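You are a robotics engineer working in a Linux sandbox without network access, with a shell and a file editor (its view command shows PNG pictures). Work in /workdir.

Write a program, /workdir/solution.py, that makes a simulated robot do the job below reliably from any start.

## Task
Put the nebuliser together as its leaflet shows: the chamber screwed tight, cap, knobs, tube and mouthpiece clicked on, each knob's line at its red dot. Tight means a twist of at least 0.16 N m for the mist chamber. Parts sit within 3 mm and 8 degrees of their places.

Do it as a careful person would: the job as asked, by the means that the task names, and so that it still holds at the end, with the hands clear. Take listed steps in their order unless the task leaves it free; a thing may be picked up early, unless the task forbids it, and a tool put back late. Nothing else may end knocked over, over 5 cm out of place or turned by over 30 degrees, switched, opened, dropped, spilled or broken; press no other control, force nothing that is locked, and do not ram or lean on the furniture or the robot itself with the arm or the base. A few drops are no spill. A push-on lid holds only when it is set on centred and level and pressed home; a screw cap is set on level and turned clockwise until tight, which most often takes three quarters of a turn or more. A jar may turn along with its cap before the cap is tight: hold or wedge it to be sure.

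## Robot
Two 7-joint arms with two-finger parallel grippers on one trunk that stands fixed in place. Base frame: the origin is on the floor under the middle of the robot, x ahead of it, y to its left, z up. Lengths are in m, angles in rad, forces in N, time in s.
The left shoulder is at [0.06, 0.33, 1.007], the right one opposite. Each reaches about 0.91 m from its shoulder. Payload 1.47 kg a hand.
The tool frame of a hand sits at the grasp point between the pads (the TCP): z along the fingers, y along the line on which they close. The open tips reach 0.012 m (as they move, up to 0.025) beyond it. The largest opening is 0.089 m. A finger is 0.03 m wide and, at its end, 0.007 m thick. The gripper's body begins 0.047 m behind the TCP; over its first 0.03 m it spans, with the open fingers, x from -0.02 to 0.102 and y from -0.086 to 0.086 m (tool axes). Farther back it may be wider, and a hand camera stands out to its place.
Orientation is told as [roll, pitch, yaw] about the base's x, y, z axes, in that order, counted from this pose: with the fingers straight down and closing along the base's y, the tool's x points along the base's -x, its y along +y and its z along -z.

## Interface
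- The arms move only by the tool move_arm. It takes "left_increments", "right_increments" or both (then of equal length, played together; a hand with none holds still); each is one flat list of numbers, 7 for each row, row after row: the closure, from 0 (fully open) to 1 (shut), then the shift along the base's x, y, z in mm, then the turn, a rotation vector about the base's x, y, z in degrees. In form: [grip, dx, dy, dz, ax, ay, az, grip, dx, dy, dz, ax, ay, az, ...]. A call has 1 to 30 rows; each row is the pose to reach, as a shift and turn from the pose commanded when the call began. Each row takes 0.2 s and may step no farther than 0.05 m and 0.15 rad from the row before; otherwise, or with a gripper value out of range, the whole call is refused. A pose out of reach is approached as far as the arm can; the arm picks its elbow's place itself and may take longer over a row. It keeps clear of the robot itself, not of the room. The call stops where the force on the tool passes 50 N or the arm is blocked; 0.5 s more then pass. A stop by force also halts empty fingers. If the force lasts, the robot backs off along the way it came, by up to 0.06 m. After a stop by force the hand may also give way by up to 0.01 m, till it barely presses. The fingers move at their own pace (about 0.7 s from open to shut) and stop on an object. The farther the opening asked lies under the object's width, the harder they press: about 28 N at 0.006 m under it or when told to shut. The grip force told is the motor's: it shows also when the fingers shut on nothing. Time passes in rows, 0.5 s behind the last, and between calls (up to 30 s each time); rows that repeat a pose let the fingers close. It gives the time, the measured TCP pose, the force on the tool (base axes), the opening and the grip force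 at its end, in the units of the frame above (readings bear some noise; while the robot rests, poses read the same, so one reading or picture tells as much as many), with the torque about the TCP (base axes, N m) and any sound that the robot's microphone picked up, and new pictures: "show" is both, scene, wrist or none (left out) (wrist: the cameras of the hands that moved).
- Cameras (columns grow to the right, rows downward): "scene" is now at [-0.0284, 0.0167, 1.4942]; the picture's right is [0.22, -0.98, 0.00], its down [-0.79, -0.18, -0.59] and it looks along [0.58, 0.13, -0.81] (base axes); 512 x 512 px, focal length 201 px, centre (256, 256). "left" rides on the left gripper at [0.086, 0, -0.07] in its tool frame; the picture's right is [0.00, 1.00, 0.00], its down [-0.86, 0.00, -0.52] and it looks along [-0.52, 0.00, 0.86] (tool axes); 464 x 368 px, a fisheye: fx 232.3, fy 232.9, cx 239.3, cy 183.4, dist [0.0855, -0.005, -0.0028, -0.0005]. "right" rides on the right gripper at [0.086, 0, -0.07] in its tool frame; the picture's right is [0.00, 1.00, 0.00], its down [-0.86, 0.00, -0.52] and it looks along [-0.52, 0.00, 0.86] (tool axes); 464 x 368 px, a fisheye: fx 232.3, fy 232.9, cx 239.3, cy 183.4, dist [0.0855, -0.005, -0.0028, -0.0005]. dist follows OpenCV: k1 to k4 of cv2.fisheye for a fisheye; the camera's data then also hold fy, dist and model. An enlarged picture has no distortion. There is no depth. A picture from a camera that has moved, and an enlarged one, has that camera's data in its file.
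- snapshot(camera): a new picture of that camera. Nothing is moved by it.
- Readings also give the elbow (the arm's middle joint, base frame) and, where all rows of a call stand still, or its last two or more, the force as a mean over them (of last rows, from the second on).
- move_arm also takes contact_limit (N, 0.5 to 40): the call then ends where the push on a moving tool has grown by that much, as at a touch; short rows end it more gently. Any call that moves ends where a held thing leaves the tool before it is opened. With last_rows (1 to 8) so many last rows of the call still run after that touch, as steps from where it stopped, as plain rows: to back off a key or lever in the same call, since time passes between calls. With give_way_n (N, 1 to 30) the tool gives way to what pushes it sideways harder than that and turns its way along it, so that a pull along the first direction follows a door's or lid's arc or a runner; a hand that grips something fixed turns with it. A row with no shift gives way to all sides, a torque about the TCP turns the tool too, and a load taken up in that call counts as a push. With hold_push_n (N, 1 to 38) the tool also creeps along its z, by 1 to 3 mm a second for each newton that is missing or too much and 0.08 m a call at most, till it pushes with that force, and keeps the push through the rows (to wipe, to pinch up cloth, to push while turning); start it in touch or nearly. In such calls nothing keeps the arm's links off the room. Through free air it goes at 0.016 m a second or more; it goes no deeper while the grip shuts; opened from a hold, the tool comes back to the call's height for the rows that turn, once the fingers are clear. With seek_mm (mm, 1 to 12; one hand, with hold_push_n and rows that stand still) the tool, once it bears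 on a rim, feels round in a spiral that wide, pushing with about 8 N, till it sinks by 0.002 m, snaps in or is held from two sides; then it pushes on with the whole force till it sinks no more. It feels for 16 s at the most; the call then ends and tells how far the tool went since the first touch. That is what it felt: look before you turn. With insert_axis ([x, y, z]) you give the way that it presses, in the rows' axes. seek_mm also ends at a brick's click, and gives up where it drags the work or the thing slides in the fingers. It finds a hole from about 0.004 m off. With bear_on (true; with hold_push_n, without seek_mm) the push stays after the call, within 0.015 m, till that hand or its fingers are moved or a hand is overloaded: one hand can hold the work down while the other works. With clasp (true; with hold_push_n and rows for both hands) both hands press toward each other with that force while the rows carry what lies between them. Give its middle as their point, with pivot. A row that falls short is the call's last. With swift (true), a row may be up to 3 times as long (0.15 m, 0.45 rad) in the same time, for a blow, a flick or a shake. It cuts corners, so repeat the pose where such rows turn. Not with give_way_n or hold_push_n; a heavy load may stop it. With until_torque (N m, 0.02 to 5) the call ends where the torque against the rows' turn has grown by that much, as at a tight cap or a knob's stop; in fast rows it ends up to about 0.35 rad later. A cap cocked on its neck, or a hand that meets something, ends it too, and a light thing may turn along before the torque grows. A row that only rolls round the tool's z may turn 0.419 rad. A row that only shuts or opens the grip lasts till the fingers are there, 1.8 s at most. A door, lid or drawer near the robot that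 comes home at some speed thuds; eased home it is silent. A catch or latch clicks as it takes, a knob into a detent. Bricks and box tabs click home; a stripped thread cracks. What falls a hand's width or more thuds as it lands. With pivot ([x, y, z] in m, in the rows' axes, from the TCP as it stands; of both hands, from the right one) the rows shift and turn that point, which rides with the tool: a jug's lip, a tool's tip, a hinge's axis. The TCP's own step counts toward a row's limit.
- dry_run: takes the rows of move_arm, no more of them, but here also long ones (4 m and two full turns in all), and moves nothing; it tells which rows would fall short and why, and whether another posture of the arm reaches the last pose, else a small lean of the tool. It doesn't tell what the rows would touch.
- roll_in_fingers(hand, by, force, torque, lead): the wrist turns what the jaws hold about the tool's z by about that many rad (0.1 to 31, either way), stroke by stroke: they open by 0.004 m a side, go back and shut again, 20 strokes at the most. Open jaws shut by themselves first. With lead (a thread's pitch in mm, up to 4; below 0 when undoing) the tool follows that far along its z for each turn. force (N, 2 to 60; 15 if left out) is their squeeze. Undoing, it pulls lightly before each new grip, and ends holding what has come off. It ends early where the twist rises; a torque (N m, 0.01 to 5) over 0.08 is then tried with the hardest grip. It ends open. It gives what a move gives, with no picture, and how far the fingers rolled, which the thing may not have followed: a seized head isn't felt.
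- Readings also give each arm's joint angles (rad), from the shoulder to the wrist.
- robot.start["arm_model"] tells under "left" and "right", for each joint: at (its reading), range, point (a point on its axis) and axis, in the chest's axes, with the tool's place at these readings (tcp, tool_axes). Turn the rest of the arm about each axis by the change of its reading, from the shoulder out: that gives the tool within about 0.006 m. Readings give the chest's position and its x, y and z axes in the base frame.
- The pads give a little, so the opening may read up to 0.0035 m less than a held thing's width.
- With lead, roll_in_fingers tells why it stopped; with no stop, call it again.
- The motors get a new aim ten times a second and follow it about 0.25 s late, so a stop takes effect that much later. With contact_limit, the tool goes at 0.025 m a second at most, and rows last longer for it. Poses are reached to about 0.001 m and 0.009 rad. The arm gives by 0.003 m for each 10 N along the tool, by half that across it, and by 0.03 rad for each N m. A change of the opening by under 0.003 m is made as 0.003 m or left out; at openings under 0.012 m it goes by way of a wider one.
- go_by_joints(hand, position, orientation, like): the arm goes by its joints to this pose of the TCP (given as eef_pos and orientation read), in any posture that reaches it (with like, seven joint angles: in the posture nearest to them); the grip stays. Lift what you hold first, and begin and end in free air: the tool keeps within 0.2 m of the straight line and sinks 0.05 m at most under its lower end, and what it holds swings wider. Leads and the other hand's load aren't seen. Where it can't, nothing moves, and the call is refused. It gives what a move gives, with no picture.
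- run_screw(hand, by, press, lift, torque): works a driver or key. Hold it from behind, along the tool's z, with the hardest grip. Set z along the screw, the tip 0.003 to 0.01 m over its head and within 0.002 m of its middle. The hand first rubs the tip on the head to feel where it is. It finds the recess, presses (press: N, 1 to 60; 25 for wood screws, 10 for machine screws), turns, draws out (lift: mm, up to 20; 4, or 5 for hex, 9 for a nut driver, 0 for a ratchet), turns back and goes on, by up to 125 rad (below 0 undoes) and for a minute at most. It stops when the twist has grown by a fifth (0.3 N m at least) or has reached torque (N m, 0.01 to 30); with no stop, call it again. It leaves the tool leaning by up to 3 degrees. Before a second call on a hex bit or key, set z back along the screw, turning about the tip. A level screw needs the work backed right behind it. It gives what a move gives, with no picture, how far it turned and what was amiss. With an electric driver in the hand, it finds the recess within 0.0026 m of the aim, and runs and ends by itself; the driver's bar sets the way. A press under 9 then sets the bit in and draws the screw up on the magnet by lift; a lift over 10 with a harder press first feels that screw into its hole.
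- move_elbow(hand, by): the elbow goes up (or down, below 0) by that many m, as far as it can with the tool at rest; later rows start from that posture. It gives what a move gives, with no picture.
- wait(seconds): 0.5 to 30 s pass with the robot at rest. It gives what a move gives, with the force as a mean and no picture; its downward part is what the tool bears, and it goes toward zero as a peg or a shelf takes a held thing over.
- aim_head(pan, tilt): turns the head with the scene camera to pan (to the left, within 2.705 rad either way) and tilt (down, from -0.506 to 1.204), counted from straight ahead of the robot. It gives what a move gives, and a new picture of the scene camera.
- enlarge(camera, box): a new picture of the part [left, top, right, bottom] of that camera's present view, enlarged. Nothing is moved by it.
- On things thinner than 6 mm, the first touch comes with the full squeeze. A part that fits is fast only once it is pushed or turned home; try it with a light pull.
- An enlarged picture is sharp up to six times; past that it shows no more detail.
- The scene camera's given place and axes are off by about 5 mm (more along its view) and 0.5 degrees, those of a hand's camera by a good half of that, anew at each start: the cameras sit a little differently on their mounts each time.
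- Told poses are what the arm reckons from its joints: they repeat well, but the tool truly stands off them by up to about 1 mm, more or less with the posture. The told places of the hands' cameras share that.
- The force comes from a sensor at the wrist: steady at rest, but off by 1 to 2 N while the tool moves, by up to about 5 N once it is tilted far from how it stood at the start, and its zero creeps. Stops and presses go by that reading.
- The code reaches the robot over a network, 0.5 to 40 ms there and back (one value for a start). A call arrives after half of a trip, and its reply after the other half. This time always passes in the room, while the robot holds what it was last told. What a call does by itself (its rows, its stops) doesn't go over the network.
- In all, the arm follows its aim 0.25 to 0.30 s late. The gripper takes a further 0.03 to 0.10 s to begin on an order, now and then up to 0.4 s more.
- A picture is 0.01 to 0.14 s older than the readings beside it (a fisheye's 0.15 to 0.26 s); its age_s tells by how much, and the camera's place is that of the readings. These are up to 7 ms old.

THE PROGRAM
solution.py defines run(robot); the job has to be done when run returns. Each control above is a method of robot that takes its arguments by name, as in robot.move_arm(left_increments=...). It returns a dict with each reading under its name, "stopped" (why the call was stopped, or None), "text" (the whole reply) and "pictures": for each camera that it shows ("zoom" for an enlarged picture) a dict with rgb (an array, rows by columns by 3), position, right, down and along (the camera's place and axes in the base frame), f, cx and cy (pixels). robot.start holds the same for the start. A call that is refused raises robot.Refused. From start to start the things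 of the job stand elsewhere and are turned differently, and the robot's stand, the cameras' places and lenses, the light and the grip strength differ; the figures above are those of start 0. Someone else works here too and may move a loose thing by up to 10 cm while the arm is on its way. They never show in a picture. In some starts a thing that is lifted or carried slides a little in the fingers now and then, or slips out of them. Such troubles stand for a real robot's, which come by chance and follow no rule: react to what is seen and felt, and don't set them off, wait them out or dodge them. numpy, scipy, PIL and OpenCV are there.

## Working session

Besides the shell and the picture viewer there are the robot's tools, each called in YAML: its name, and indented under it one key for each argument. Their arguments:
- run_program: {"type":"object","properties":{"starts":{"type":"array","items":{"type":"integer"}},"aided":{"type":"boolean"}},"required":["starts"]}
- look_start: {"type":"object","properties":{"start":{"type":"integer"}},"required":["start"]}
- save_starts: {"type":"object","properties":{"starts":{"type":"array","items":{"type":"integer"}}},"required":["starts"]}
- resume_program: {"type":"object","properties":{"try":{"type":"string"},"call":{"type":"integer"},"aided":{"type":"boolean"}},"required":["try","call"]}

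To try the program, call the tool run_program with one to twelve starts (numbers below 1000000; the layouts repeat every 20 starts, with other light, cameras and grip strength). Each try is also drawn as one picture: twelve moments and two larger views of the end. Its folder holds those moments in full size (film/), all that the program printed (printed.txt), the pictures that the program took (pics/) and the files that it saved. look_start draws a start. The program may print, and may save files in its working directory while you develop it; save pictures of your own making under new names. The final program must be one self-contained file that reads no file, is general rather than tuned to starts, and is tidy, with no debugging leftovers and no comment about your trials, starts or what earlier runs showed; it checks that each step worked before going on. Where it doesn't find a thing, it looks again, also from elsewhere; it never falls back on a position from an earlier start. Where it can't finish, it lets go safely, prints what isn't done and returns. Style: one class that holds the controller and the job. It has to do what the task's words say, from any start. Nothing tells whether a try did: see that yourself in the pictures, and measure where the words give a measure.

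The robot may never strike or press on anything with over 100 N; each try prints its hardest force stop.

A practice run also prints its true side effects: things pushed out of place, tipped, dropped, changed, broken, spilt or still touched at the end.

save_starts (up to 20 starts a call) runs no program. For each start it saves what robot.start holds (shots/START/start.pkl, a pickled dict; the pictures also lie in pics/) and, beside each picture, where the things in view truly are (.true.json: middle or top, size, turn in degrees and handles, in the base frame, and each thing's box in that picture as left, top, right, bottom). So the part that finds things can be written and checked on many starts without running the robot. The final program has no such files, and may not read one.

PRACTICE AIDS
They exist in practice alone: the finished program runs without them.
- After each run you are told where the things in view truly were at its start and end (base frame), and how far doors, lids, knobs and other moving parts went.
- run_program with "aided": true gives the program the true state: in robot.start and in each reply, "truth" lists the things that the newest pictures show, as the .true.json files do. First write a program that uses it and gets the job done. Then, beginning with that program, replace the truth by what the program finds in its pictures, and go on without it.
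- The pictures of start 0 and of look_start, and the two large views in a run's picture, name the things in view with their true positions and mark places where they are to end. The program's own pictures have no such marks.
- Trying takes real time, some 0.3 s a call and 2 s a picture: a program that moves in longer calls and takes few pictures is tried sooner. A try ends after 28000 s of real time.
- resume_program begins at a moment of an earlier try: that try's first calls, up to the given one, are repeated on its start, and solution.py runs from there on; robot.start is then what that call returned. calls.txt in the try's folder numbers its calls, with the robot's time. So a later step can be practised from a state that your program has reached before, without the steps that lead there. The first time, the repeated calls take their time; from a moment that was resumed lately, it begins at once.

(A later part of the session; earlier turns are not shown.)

View /workdir/m.png

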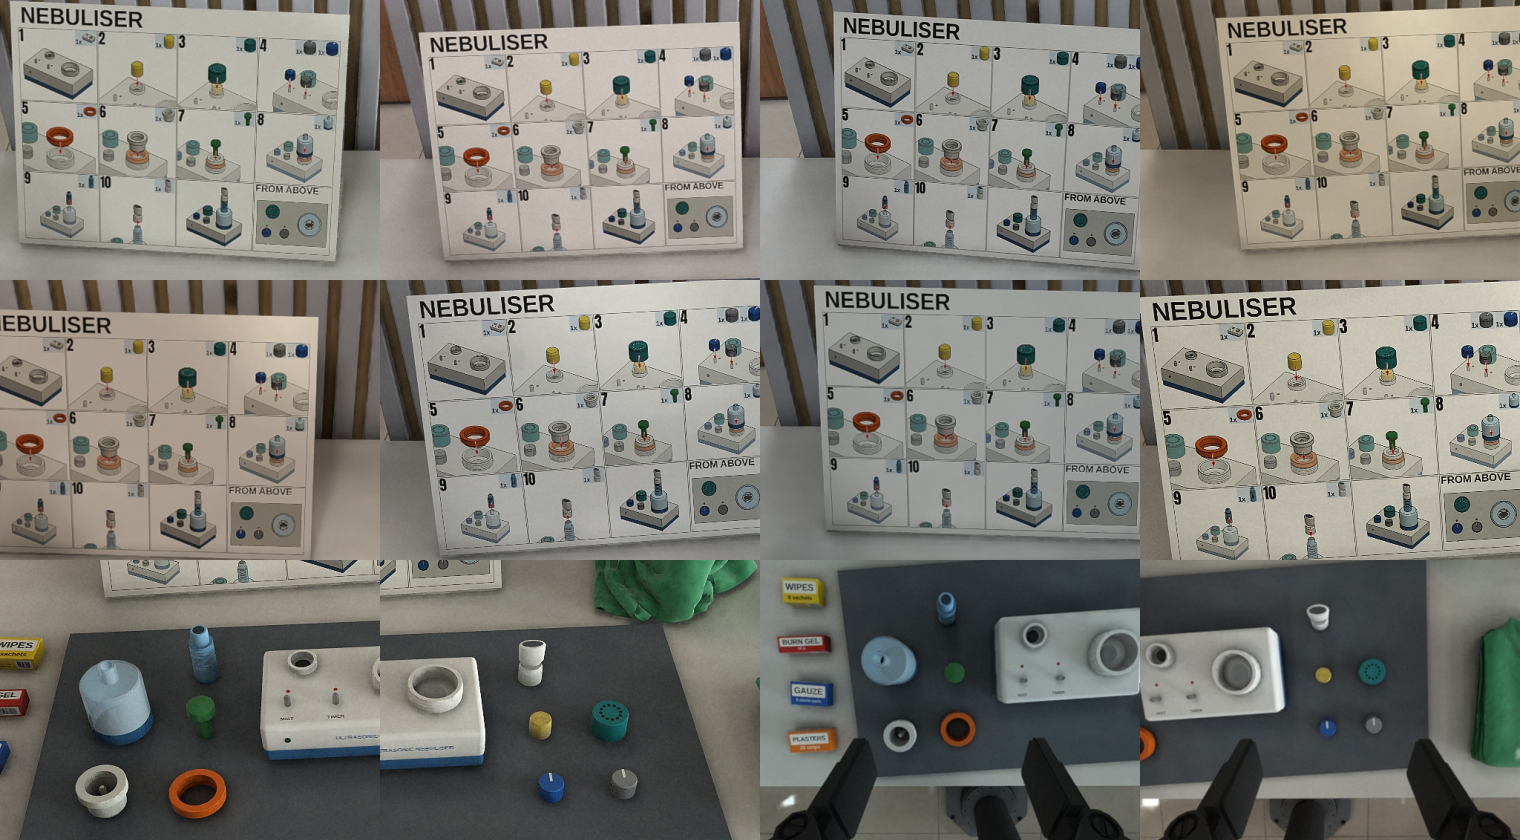

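```bash
cd /workdir && ls && cat src/a_geo.py
```

```text
M2.pkl
e1.py
e2.py
e3.py
e4.py
e5.py
e6.py
g1.py
geo.pkl
k1.py
lib0.py
m.png
m1.png
mont.py
pics
runs
s1.py
shots
solution.py
src
start0
summ.py
v1.py
v2.py
from types import SimpleNamespace

import cv2
import numpy as np
from scipy.spatial.transform import Rotation

UP = np.array([0.0, 0.0, 1.0])


def unit(vector):
    return vector / np.maximum(np.linalg.norm(vector, axis=-1, keepdims=True), 1e-9)


def turn(axis, degrees):
    return Rotation.from_euler(axis, degrees, degrees=True).as_matrix()


def frame(origin=(0, 0, 0), axes=None):
    pose = np.eye(4)
    pose[:3, 3] = origin
    if axes is not None:
        pose[:3, :3] = axes
    return pose


def carry(pose, points):
    return np.asarray(points) @ pose[:3, :3].T + pose[:3, 3]


def nudged(pose, step):
    """The pose shifted by step[:3] and turned about its origin by the vector step[3:]."""
    return frame(pose[:3, 3] + step[:3], Rotation.from_rotvec(step[3:]).as_matrix() @ pose[:3, :3])


def lathe(profile, place=None, marked=(), clear=False):
    """A turned piece. Its (radius, height) profile runs outward, up and back in.

    marked lists the corners that show even where they are not on the outline.
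    """
    profile = np.array(profile, float)
    low = profile[:, 1].min() - 1
    cells = np.rint((profile - [0, low]) * 10).astype(np.int32)
    solid = np.zeros(cells.max(axis=0)[::-1] + 10, np.uint8)
    if not clear:
        cv2.fillPoly(solid, [cells], 1)
    place = np.eye(4) if place is None else place
    return SimpleNamespace(profile=profile, low=low, marked=marked, place=place,
                           back=np.linalg.inv(place), solid=cv2.erode(solid, np.ones((5, 5))) > 0)


def piece_edges(piece, eye, spacing):
    """Points and tangents of the edges that a turned piece shows to an eye."""
    eye = carry(piece.back, eye)
    reach, bearing = np.hypot(eye[0], eye[1]), np.arctan2(eye[1], eye[0])
    corners = piece.profile
    sides = np.diff(corners, axis=0)
    normals = unit(sides[:, ::-1] * [1, -1])
    points, tangents = [np.zeros((0, 3))], [np.zeros((0, 3))]
    for i in range(1, len(corners) - 1):
        radius, height = corners[i]
        angle = np.linspace(0, 2 * np.pi, max(20, int(2 * np.pi * radius / spacing)), endpoint=False)
        before, after = (n[0] * (reach * np.cos(angle - bearing) - radius) + n[1] * (eye[2] - height) > 0
                         for n in normals[i - 1:i + 1])
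        if i in piece.marked:
            angle = angle[before | after]
        else:
            angle = angle[(before != after) & (normals[i - 1] @ sides[i] < 0)]
        cos, sin = np.cos(angle), np.sin(angle)
        points.append(np.column_stack([radius * cos, radius * sin, np.full_like(cos, height)]))
        tangents.append(np.column_stack([-sin, cos, np.zeros_like(cos)]))
    for corner, side, normal in zip(corners, sides, normals):
        count = int(np.linalg.norm(side) / spacing)
        if normal[0] < 0.05 or not count:
            continue
        grazing = (corner[0] - normal[1] * (eye[2] - corner[1]) / normal[0]) / max(reach, 1e-6)
        if abs(grazing) >= 1:
            continue
        along = corner + np.outer((np.arange(count) + 0.5) / count, side)
        for angle in bearing + np.arccos(grazing) * np.array([-1, 1]):
            plane = np.array([[np.cos(angle), np.sin(angle), 0], UP])
            points.append(along @ plane)
            tangents.append(np.tile(unit(side) @ plane, (count, 1)))
    return carry(piece.place, np.vstack(points)), np.vstack(tangents) @ piece.place[:3, :3].T


def hidden(shape, points, eye):
    """Which points the shape hides from the eye, all in the shape's own frame."""
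    rays = points[:, None] + unit(eye - points)[:, None] * np.arange(0.8, 90, 1.5)[:, None]
    blocked = np.zeros(len(points), bool)
    for piece in shape:
        local = carry(piece.back, rays)
        rows = np.clip((local[..., 2] - piece.low) * 10 + 0.5, 0, piece.solid.shape[0] - 1)
        columns = np.clip(np.hypot(local[..., 0], local[..., 1]) * 10 + 0.5, 0, piece.solid.shape[1] - 1)
        blocked |= piece.solid[rows.astype(int), columns.astype(int)].any(axis=1)
    return blocked


def make_view(picture, mount, tool=None, opening=None):
    """A picture with its camera; mount is how the camera truly sits off its told place."""
    axes = np.column_stack([picture["right"], picture["down"], picture["along"]])
    told = frame(np.asarray(picture["position"]) * 1000, Rotation.from_matrix(axes).as_matrix())
    rgb = np.asarray(picture["rgb"], np.float32)
    return SimpleNamespace(rgb=cv2.GaussianBlur(rgb, (0, 0), 0.8), told=told, pose=told @ mount,
                           f=picture["f"], centre=np.array([picture["cx"], picture["cy"]]) - 0.5,
                           tool=tool, opening=opening)


def project(view, points, camera=None):
    local = carry(np.linalg.inv(view.pose if camera is None else camera), points)
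    return local[..., :2] / np.maximum(local[..., 2:], 1) * view.f + view.centre


def sample(image, pixels):
    flat = pixels.reshape(len(pixels), -1, 2).astype(np.float32)
    values = cv2.remap(image, flat, None, cv2.INTER_LINEAR, borderMode=cv2.BORDER_REPLICATE)
    return values.reshape(pixels.shape[:-1] + image.shape[2:])


def finger_reach(opening):
    """How far the fingertips stand beyond the TCP at this opening."""
    return np.interp(opening, [0, 20, 35, 50, 65, 78, 89], [25, 25.8, 25.2, 23.4, 20.5, 16.5, 12])


def in_sight(view, points):
    """Which points lie inside the picture and are not covered by the camera's own hand."""
    pixels = project(view, points)
    seen = ((pixels > 3) & (pixels < np.array(view.rgb.shape[1::-1]) - 4)).all(axis=1)
    if view.tool is not None:
        share = np.linspace(0, 0.85, 70)[:, None, None]
        x, y, z = np.moveaxis(carry(np.linalg.inv(view.tool), points + share * (view.pose[:3, 3] - points)), -1, 0)
        back, out = finger_reach(view.opening) + 1 - z, abs(y) - view.opening / 2
        seen &= ~((abs(x) < 17.5) & (back > 0) & (out > -1.5) & (out < 9 + 0.5 * back)).any(axis=0)
    return seen


def outline(view, shape, pose, spacing=1.0, covers=()):
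    """The shape's visible edge points in its own frame, with their pixels and picture normals."""
    eye = carry(np.linalg.inv(pose), view.pose[:3, 3])
    points, tangents = map(np.vstack, zip(*(piece_edges(piece, eye, spacing) for piece in shape)))
    keep = ~hidden(shape, points, eye) & in_sight(view, carry(pose, points))
    for cover, place in covers:
        back = np.linalg.inv(place)
        keep &= ~hidden(cover, carry(back @ pose, points), carry(back, view.pose[:3, 3]))
    points, tangents = points[keep], tangents[keep]
    pixels = project(view, carry(pose, points))
    along = unit(project(view, carry(pose, points + 0.05 * tangents)) - pixels)
    return points, pixels, along[:, ::-1] * [1, -1]


def nearest_edges(view, pixels, normals, window):
    """Offsets along the normals to the clearest colour edges nearby, and how clear these are."""
    span = int(np.ceil(window)) + 2
    steps = np.arange(-span, span + 0.1, 0.5)
    strip = pixels[:, None] + normals[:, None] * steps[:, None]
    sideways = (normals[:, ::-1] * [1, -1])[:, None]
    colours = sum(sample(view.rgb, strip + k * sideways) for k in (-1.5, 0, 1.5)) / 3
    slope = np.linalg.norm(colours[:, 2:] - colours[:, :-2], axis=2)
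    left, middle, right = slope[:, :-2], slope[:, 1:-1], slope[:, 2:]
    steps = steps[2:-2]
    merit = np.sqrt(middle) * np.exp(-0.5 * (steps / window) ** 2) * ((middle >= left) & (middle > right))
    best = np.arange(len(pixels)), merit.argmax(axis=1)
    bend = np.minimum(left[best] - 2 * middle[best] + right[best], -1e-6)
    offsets = steps[best[1]] + np.clip(0.25 * (left[best] - right[best]) / bend, -0.25, 0.25)
    return offsets, np.clip((middle[best] - 2) / 6, 0, 1) * (merit[best] > 0)


def edge_rows(view, shape, pose, window, covers=()):
    """Weighted linear equations for a step of the shape's pose and one of the camera's mount."""
    points, pixels, normals = outline(view, shape, pose, covers=covers)
    if len(points) < 12:
        return np.zeros((0, 12)), np.zeros(0), np.zeros(0)
    scale = view.f / np.linalg.norm(carry(pose, points.mean(axis=0)) - view.pose[:3, 3])
    window = max(window * scale, 1.5)
    offsets, clarity = nearest_edges(view, pixels, normals, window)
    steps = np.diag([1e-2] * 3 + [1e-4] * 3)
    moved = [project(view, carry(nudged(pose, step), points)) for step in steps]
    moved += [project(view, carry(pose, points), view.pose @ nudged(np.eye(4), step)) for step in steps]
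    slopes = ((np.array(moved) - pixels) * normals).sum(axis=2).T / np.tile(np.diag(steps), 2)
    weights = np.sqrt(clarity) / (1 + (2 * offsets / window) ** 2) / np.hypot(1.0, 0.15 * scale)
    return slopes * weights[:, None], offsets * weights, clarity * (abs(offsets) < max(0.35 * scale, 1.0))


def fit_pose(views, shape, guess, slack, covers=(), windows=(1.5, 1.0, 0.7, 0.5, 0.4, 0.4)):
    """Lay the shape's edges on those in the views; returns the pose and the share that agrees.

    The columns of slack are the ways in which, and how far, the guess may be wrong.
    """
    slack = np.diag(slack) if np.ndim(slack) == 1 else slack
    amounts, pose, share = np.zeros(slack.shape[1]), guess, 0.0
    for window in windows:
        slopes, offsets, agree = map(np.concatenate, zip(*(edge_rows(v, shape, pose, window, covers) for v in views)))
        if not len(offsets):
            return pose, 0.0
        slopes = slopes[:, :6] @ slack
        amounts += np.linalg.solve(slopes.T @ slopes + np.eye(len(amounts)), slopes.T @ offsets - amounts)
        pose, share = nudged(guess, slack @ amounts), agree.mean()
    return pose, share


def edge_field(view, blur):
    """Per pixel, how clearly (up to 1) and across which direction the colour changes."""
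    soft = cv2.GaussianBlur(view.rgb, (0, 0), blur)
    across, down = (cv2.Sobel(soft, cv2.CV_32F, *order) * blur / 8 for order in ((1, 0), (0, 1)))
    tensor = np.dstack([(across * across).sum(axis=2), (across * down).sum(axis=2), (down * down).sum(axis=2)])
    power = tensor[..., 0] + tensor[..., 2]
    around = cv2.dilate(power, np.ones((2 * int(1.5 * blur) + 1,) * 2))
    return np.dstack([tensor[..., 0] - tensor[..., 2], 2 * tensor[..., 1]]) / (around + 9)[..., None]


def best_pose(view, shape, guesses, shifts, blur, covers=()):
    """Of the guessed poses, each moved by each shift, the one whose edges the view shows best."""
    scale = view.f / np.linalg.norm(guesses[0][:3, 3] - view.pose[:3, 3])
    field = edge_field(view, max(blur * scale, 0.8))
    best = guesses[0], -1.0
    for guess in guesses:
        points, _, normals = outline(view, shape, guess, 2.5, covers)
        if len(points) < 8:
            continue
        pixels = project(view, carry(guess, points) + shifts[:, None])
        wanted = np.column_stack([normals[:, 0] ** 2 - normals[:, 1] ** 2, 2 * normals[:, 0] * normals[:, 1]])
        scores = (sample(field, pixels) * wanted).sum(axis=2).mean(axis=1)
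        if scores.max() > best[1]:
            best = frame(shifts[scores.argmax()]) @ guess, scores.max()
    return best


def grid(reach, step, first=(1, 0, 0), second=(0, 1, 0)):
    """Shifts that cover a square in the plane of two directions."""
    ticks = np.arange(-reach, reach + step / 2, step)
    return np.stack(np.meshgrid(ticks, ticks), axis=-1).reshape(-1, 2) @ np.array([first, second], float)


def heading(pose):
    """The bearing of a pose's x axis, in degrees."""
    return np.degrees(np.arctan2(pose[1, 0], pose[0, 0]))


def slant(pose):
    """How far a pose's z axis is off the vertical, in degrees."""
    return np.degrees(np.arccos(np.clip(pose[2, 2], -1, 1)))


def wrapped(angle, period=360):
    return (angle + period / 2) % period - period / 2


def leaning(point, bearing, tilt, opening):
    """The tool pose with the fingertips at the point, leaning toward the bearing, the camera ahead of them."""
    axes = turn("z", bearing) @ turn("y", -tilt) @ np.diag([1.0, -1, -1])
    return frame(point - axes @ [-9, 0, finger_reach(opening)], axes)


def raised(pose, height):
    return frame(height * UP) @ pose
```

```bash
cd /workdir && cat src/b_parts.py && cat src/c0.py
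```

```text
def disc(radius, height, place=None):
    """A flat round mark."""
    return lathe([(radius + 0.1, height), (radius, height), (0, height)], place, marked=(1,), clear=True)


def oval(ratio):
    return np.diag([ratio, 1, 1, 1])


def shaft(y):
    return lathe([(0, 52), (3, 52), (3, 61.5), (2.2, 63.3), (0, 63.3)], frame((-26, y, 0)))


def part(name, shape, width, pinch, on, seat, entry, fit="loose", period=0):
    """A part: its shape, where it is gripped (width, height) and where its foot ends up.

    entry is how far above its seat it meets its mate; period is the turn after which it
    looks the same again, 0 for a round one.
    """
    corners = np.vstack([piece.profile for piece in shape if piece.solid.any()])
    return SimpleNamespace(name=name, shape=shape, width=width, pinch=pinch, on=on, seat=seat, entry=entry,
                           fit=fit, period=period, radius=corners[:, 0].max(), height=corners[:, 1].max())


# Frames of the base and the parts: origin under the middle of the foot, z up, x toward the base's back.
BASE = [
    disc(1.85, 52.2, frame((-8, 64, 0))), disc(1.85, 52.2, frame((-8, 18, 0))), shaft(64), shaft(18),
    lathe([(14.5, 52), (14.5, 60), (11.4, 60), (11.4, 52)], frame((28, 50, 0)), marked=(1, 2)),
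    lathe([(26.4, 52), (26.4, 68), (22.4, 68), (22.4, 52)], frame((0, -45, 0)), marked=(2,)),
    disc(7.9, 52.5, frame((28, 50, 0))), disc(11, 52.5, frame((0, -45, 0))),
]
KNOB = [lathe([(0, 0), (12, 0), (12, 15.6), (11, 16.6), (0, 16.6)]),
        lathe([(0, 1), (1.2, 1), (1.2, 11.3), (0, 11.3)], frame((0, 0, 16.9), turn("y", 90)) @ oval(0.2), clear=True)]
PARTS = {item.name: item for item in [
    part("air filter", [lathe([(0, 0), (9.3, 0), (11, 1.8), (11, 20), (9.7, 21.3), (0, 21.3)])],
         width=22, pinch=12, on="base", seat=(28, 50, 52), entry=8),
    part("filter cap", [lathe([(0, 0), (18, 0), (18, 23.7), (17, 24.7), (0, 24.7)])],
         width=36, pinch=10, on="base", seat=(28, 50, 52), entry=21.3, fit="click"),
    part("mist knob", KNOB, width=24, pinch=6, on="base", seat=(-26, 64, 52), entry=11.5, fit="click", period=360),
    part("timer knob", KNOB, width=24, pinch=6, on="base", seat=(-26, 18, 52), entry=11.5, fit="click", period=360),
    part("cup holder ring", [lathe([(18.4, 5), (18.4, 0), (20.5, 0), (22, 1.5), (22, 5), (25.8, 5), (25.8, 14.7),
                                    (18.4, 14.7), (18.4, 5)], marked=(7,))],
         width=51.6, pinch=8, on="base", seat=(0, -45, 63), entry=5),
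    part("medicine cup", [lathe([(0, 0), (16.2, 0), (18, 2), (18, 22.3), (23, 22.3), (23, 31), (15, 31), (15, 3),
                                 (3, 3), (3, 24.8), (2, 26.8), (0, 26.8)], marked=(6, 10))],
         width=46, pinch=25, on="base", seat=(0, -45, 55.4), entry=22.3),
    part("green baffle", [lathe([(0, 0), (6.6, 0), (6.6, 31.2), (13.5, 31.2), (13.5, 40.5), (5.7, 43.7), (0, 44)])],
         width=27, pinch=28, on="base", seat=(0, -45, 58.4), entry=24),
    part("mist chamber", [lathe([(0, 0), (30.2, 0), (30.2, 14), (30, 14.3), (30, 58.1), (26.9, 62.3), (9, 62.3),
                                 (9, 78.5), (8, 80), (6, 80), (0, 80)], marked=(2, 9))],
         width=60, pinch=35, on="base", seat=(0, -45, 52), entry=50, fit="screw"),
    part("ribbed tube", [lathe([(0, 0), (12.5, 0), (12.5, 47.6), (9, 47.6), (9, 61), (7.3, 62.7), (6, 62.7),
                                (0, 62.7)], marked=(6,))],
         width=25, pinch=22, on="mist chamber", seat=(0, 0, 62.3), entry=17.7, fit="click"),
    part("mouthpiece", [lathe([(0, 0), (12.6, 0), (12.6, 16), (11.2, 22), (0, 22)]),
                        lathe([(0, 22), (11.1, 22), (13.1, 28), (14, 47), (12.6, 48.7), (0, 48.7)], oval(0.55)),
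                        disc(11, 48.9, oval(0.42))],
         width=27.5, pinch=30, on="ribbed tube", seat=(0, 0, 47.6), entry=15, fit="click", period=180),
]}


class Ctl:
    def __init__(self, robot):
        self.robot = robot
        self.state = robot.start
        self.opening = {h: robot.start[h+'_grip_width']*1000 for h in ('left','right')}
        self.mount = {h: np.eye(4) for h in ('left','right','scene')}
        self.lens = {}
        for hand in ('left','right'):
            picture = robot.start['pictures'].get(hand) or robot.snapshot(camera=hand)['pictures'][hand]
            self.lens[hand] = (np.linalg.inv(self.tool(hand)) @ make_view(picture, np.eye(4)).told, picture)
        self.T={}; self.tr(robot.start); self.n=0
    def tr(s,r):
        for x in r.get('truth') or []: s.T[x['name']]=x
    def true(s,n):
        t=s.T[n]; return frame([t['centre'][0]*1000,t['centre'][1]*1000,t['foot_top_z'][0]*1000],turn('z',t['yaw']+90))
    def call(self, control, **arguments):
        reply = getattr(self.robot, control)(**arguments)
        if "left_eef_pos" in reply:
            self.state = reply
        self.tr(reply); self.n+=1
        return reply
    def tool(self, hand):
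        axes = Rotation.from_euler("xyz", self.state[hand + "_orientation"]).as_matrix() @ np.diag([-1.0, 1, -1])
        return frame(np.array(self.state[hand + "_eef_pos"]) * 1000, axes)
    def width(self, hand): return self.state[hand + "_grip_width"] * 1000
    def force(self, hand): return np.array(self.state[hand + "_force"])
    def move(self, hand, *poses, opening=None, pace=35, rest=0, **options):
        if opening is not None: self.opening[hand] = opening
        path, last = [], self.tool(hand)
        start = last
        for pose in poses or [last]:
            step = np.r_[pose[:3, 3] - last[:3, 3], Rotation.from_matrix(pose[:3, :3] @ last[:3, :3].T).as_rotvec()]
            count = max(1, int(np.ceil(max(np.linalg.norm(step[:3]) / pace, np.linalg.norm(step[3:]) / 0.12))))
            path += [nudged(last, step * (i + 1) / count) for i in range(count)]
            last = pose
        path += [last] * rest
        for first in range(0, len(path), 30):
            rows = []
            for pose in path[first:first + 30]:
                spin = Rotation.from_matrix(pose[:3, :3] @ start[:3, :3].T).as_rotvec(degrees=True)
                rows += [np.clip(1 - self.opening[hand] / 89, 0, 1), *(pose[:3, 3] - start[:3, 3]), *spin]
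            start = pose
            reply = self.call("move_arm", **{hand + "_increments": [float(v) for v in rows]}, **options)
            if reply["stopped"]: break
        return reply
    def settle(self, hand, pose):
        for _ in range(4):
            if np.linalg.norm(self.tool(hand)[:3, 3] - pose[:3, 3]) < 0.3: break
            self.move(hand, pose, rest=1)
    def look(self, hand, point, radius):
        seat, lens = self.lens[hand]
        local = carry(np.linalg.inv(self.tool(hand) @ seat), point)
        pixel = cv2.fisheye.distortPoints((local[:2] / local[2]).reshape(1, 1, 2), np.array([[lens["f"], 0, lens["cx"]], [0, lens["fy"], lens["cy"]], [0, 0, 1]]), np.array(lens["dist"]))[0, 0]
        size = int(np.clip(2 * radius * lens["f"] / np.linalg.norm(local), 78, 330))
        left, top = np.clip(pixel - size / 2, 0, np.array(lens["rgb"].shape[1::-1]) - size).astype(int).tolist()
        picture = self.call("enlarge", camera=hand, box=[left, top, left + size, top + size])["pictures"]["zoom"]
        return make_view(picture, self.mount[hand], self.tool(hand), self.width(hand))
    def calibrate(self, hand, base):
        side = 1 if hand == 'left' else -1
        views = []
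        for bearing, tilt, back in ((10, 20, 70), (-30, 38, 40), (-30, 10, 100), (-70, 25, 60)):
            middle = carry(base, [0, 0, 55])
            self.move(hand, leaning(middle + turn('z', side * bearing) @ [-back, 0, 55], side * bearing, tilt, 89), opening=89, rest=3)
            views.append(self.look(hand, middle, 90))
        own = []
        for view in views:
            g = [base @ frame(axes=turn('z', a)) for a in np.arange(-3, 3.1, 1.5)]
            pose, score = best_pose(view, BASE, g, grid(15, 1), 1.0)
            pose, share = fit_pose([view], BASE, pose, [3, 3, 5, .01, .01, .03]); own.append(pose)
            print('  cal', round(score,2), round(share,2), np.round(pose[:3,3]-base[:3,3],2))
        marks = np.array([(-8, 64, 52), (-8, 18, 52), (28, 50, 56), (0, -45, 52), (0, -45, 68)], float)
        seen = [project(view, carry(pose, marks)) for view, pose in zip(views, own)]
        from scipy.optimize import least_squares
        slack = np.array([20, 20, 3, .002, .002, .2, 2.5, 2.5, 2.5, .005, .005, .005])
        def misfit(x):
            step = x * slack
            return np.concatenate([x] + [(project(v, carry(nudged(base, step[:6]), marks), v.told @ nudged(np.eye(4), step[6:])) - s).ravel() / 0.7 for v, s in zip(views, seen)])
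        r = least_squares(misfit, np.zeros(12)); step = r.x * slack
        print('  mount', np.round(step[6:9],2), np.round(step[9:]*1000,1), 'base', np.round(step[:3],2), np.round(np.degrees(step[3:6]),2), 'rms', np.std(r.fun[12:])*.7)
        self.mount[hand] = nudged(np.eye(4), step[6:])
        return nudged(base, step[:6] * [1, 1, 1, 0, 0, 1])
    def show(s,h,tag=''):
        r=s.state
        print(s.n,tag,r[h+'_eef_pos'],'F',r[h+'_force'],'T',r[h+'_ft_torque'],'w',r[h+'_grip_width'],r[h+'_finger_force'],(r['stopped'] or '')[:70],{k:v for k,v in r.items() if not k.startswith(('left_','right_','chest','head','stopped')) and 'allow' not in k and k not in('t','text','pictures','truth','stopped')} or '')
    def draw(s,v,items,tag):
        im=cv2.resize(v.rgb.astype(np.uint8),None,fx=2,fy=2)
        for S,pose in items:
            for u in outline(v,S,pose,1.5)[1]: cv2.circle(im,tuple(np.rint((u*2+.5)*8).astype(int)),10,(255,0,255),-1,cv2.LINE_AA,3)
        cv2.imwrite('d%03d_%s.png'%(s.n,tag.replace(' ','_')),cv2.resize(im,None,fx=.5,fy=.5,interpolation=cv2.INTER_AREA)[:,:,::-1])
def fmt(p): return '%s yaw %.1f slant %.1f'%(np.round(p[:3,3],2),heading(p),slant(p))
```

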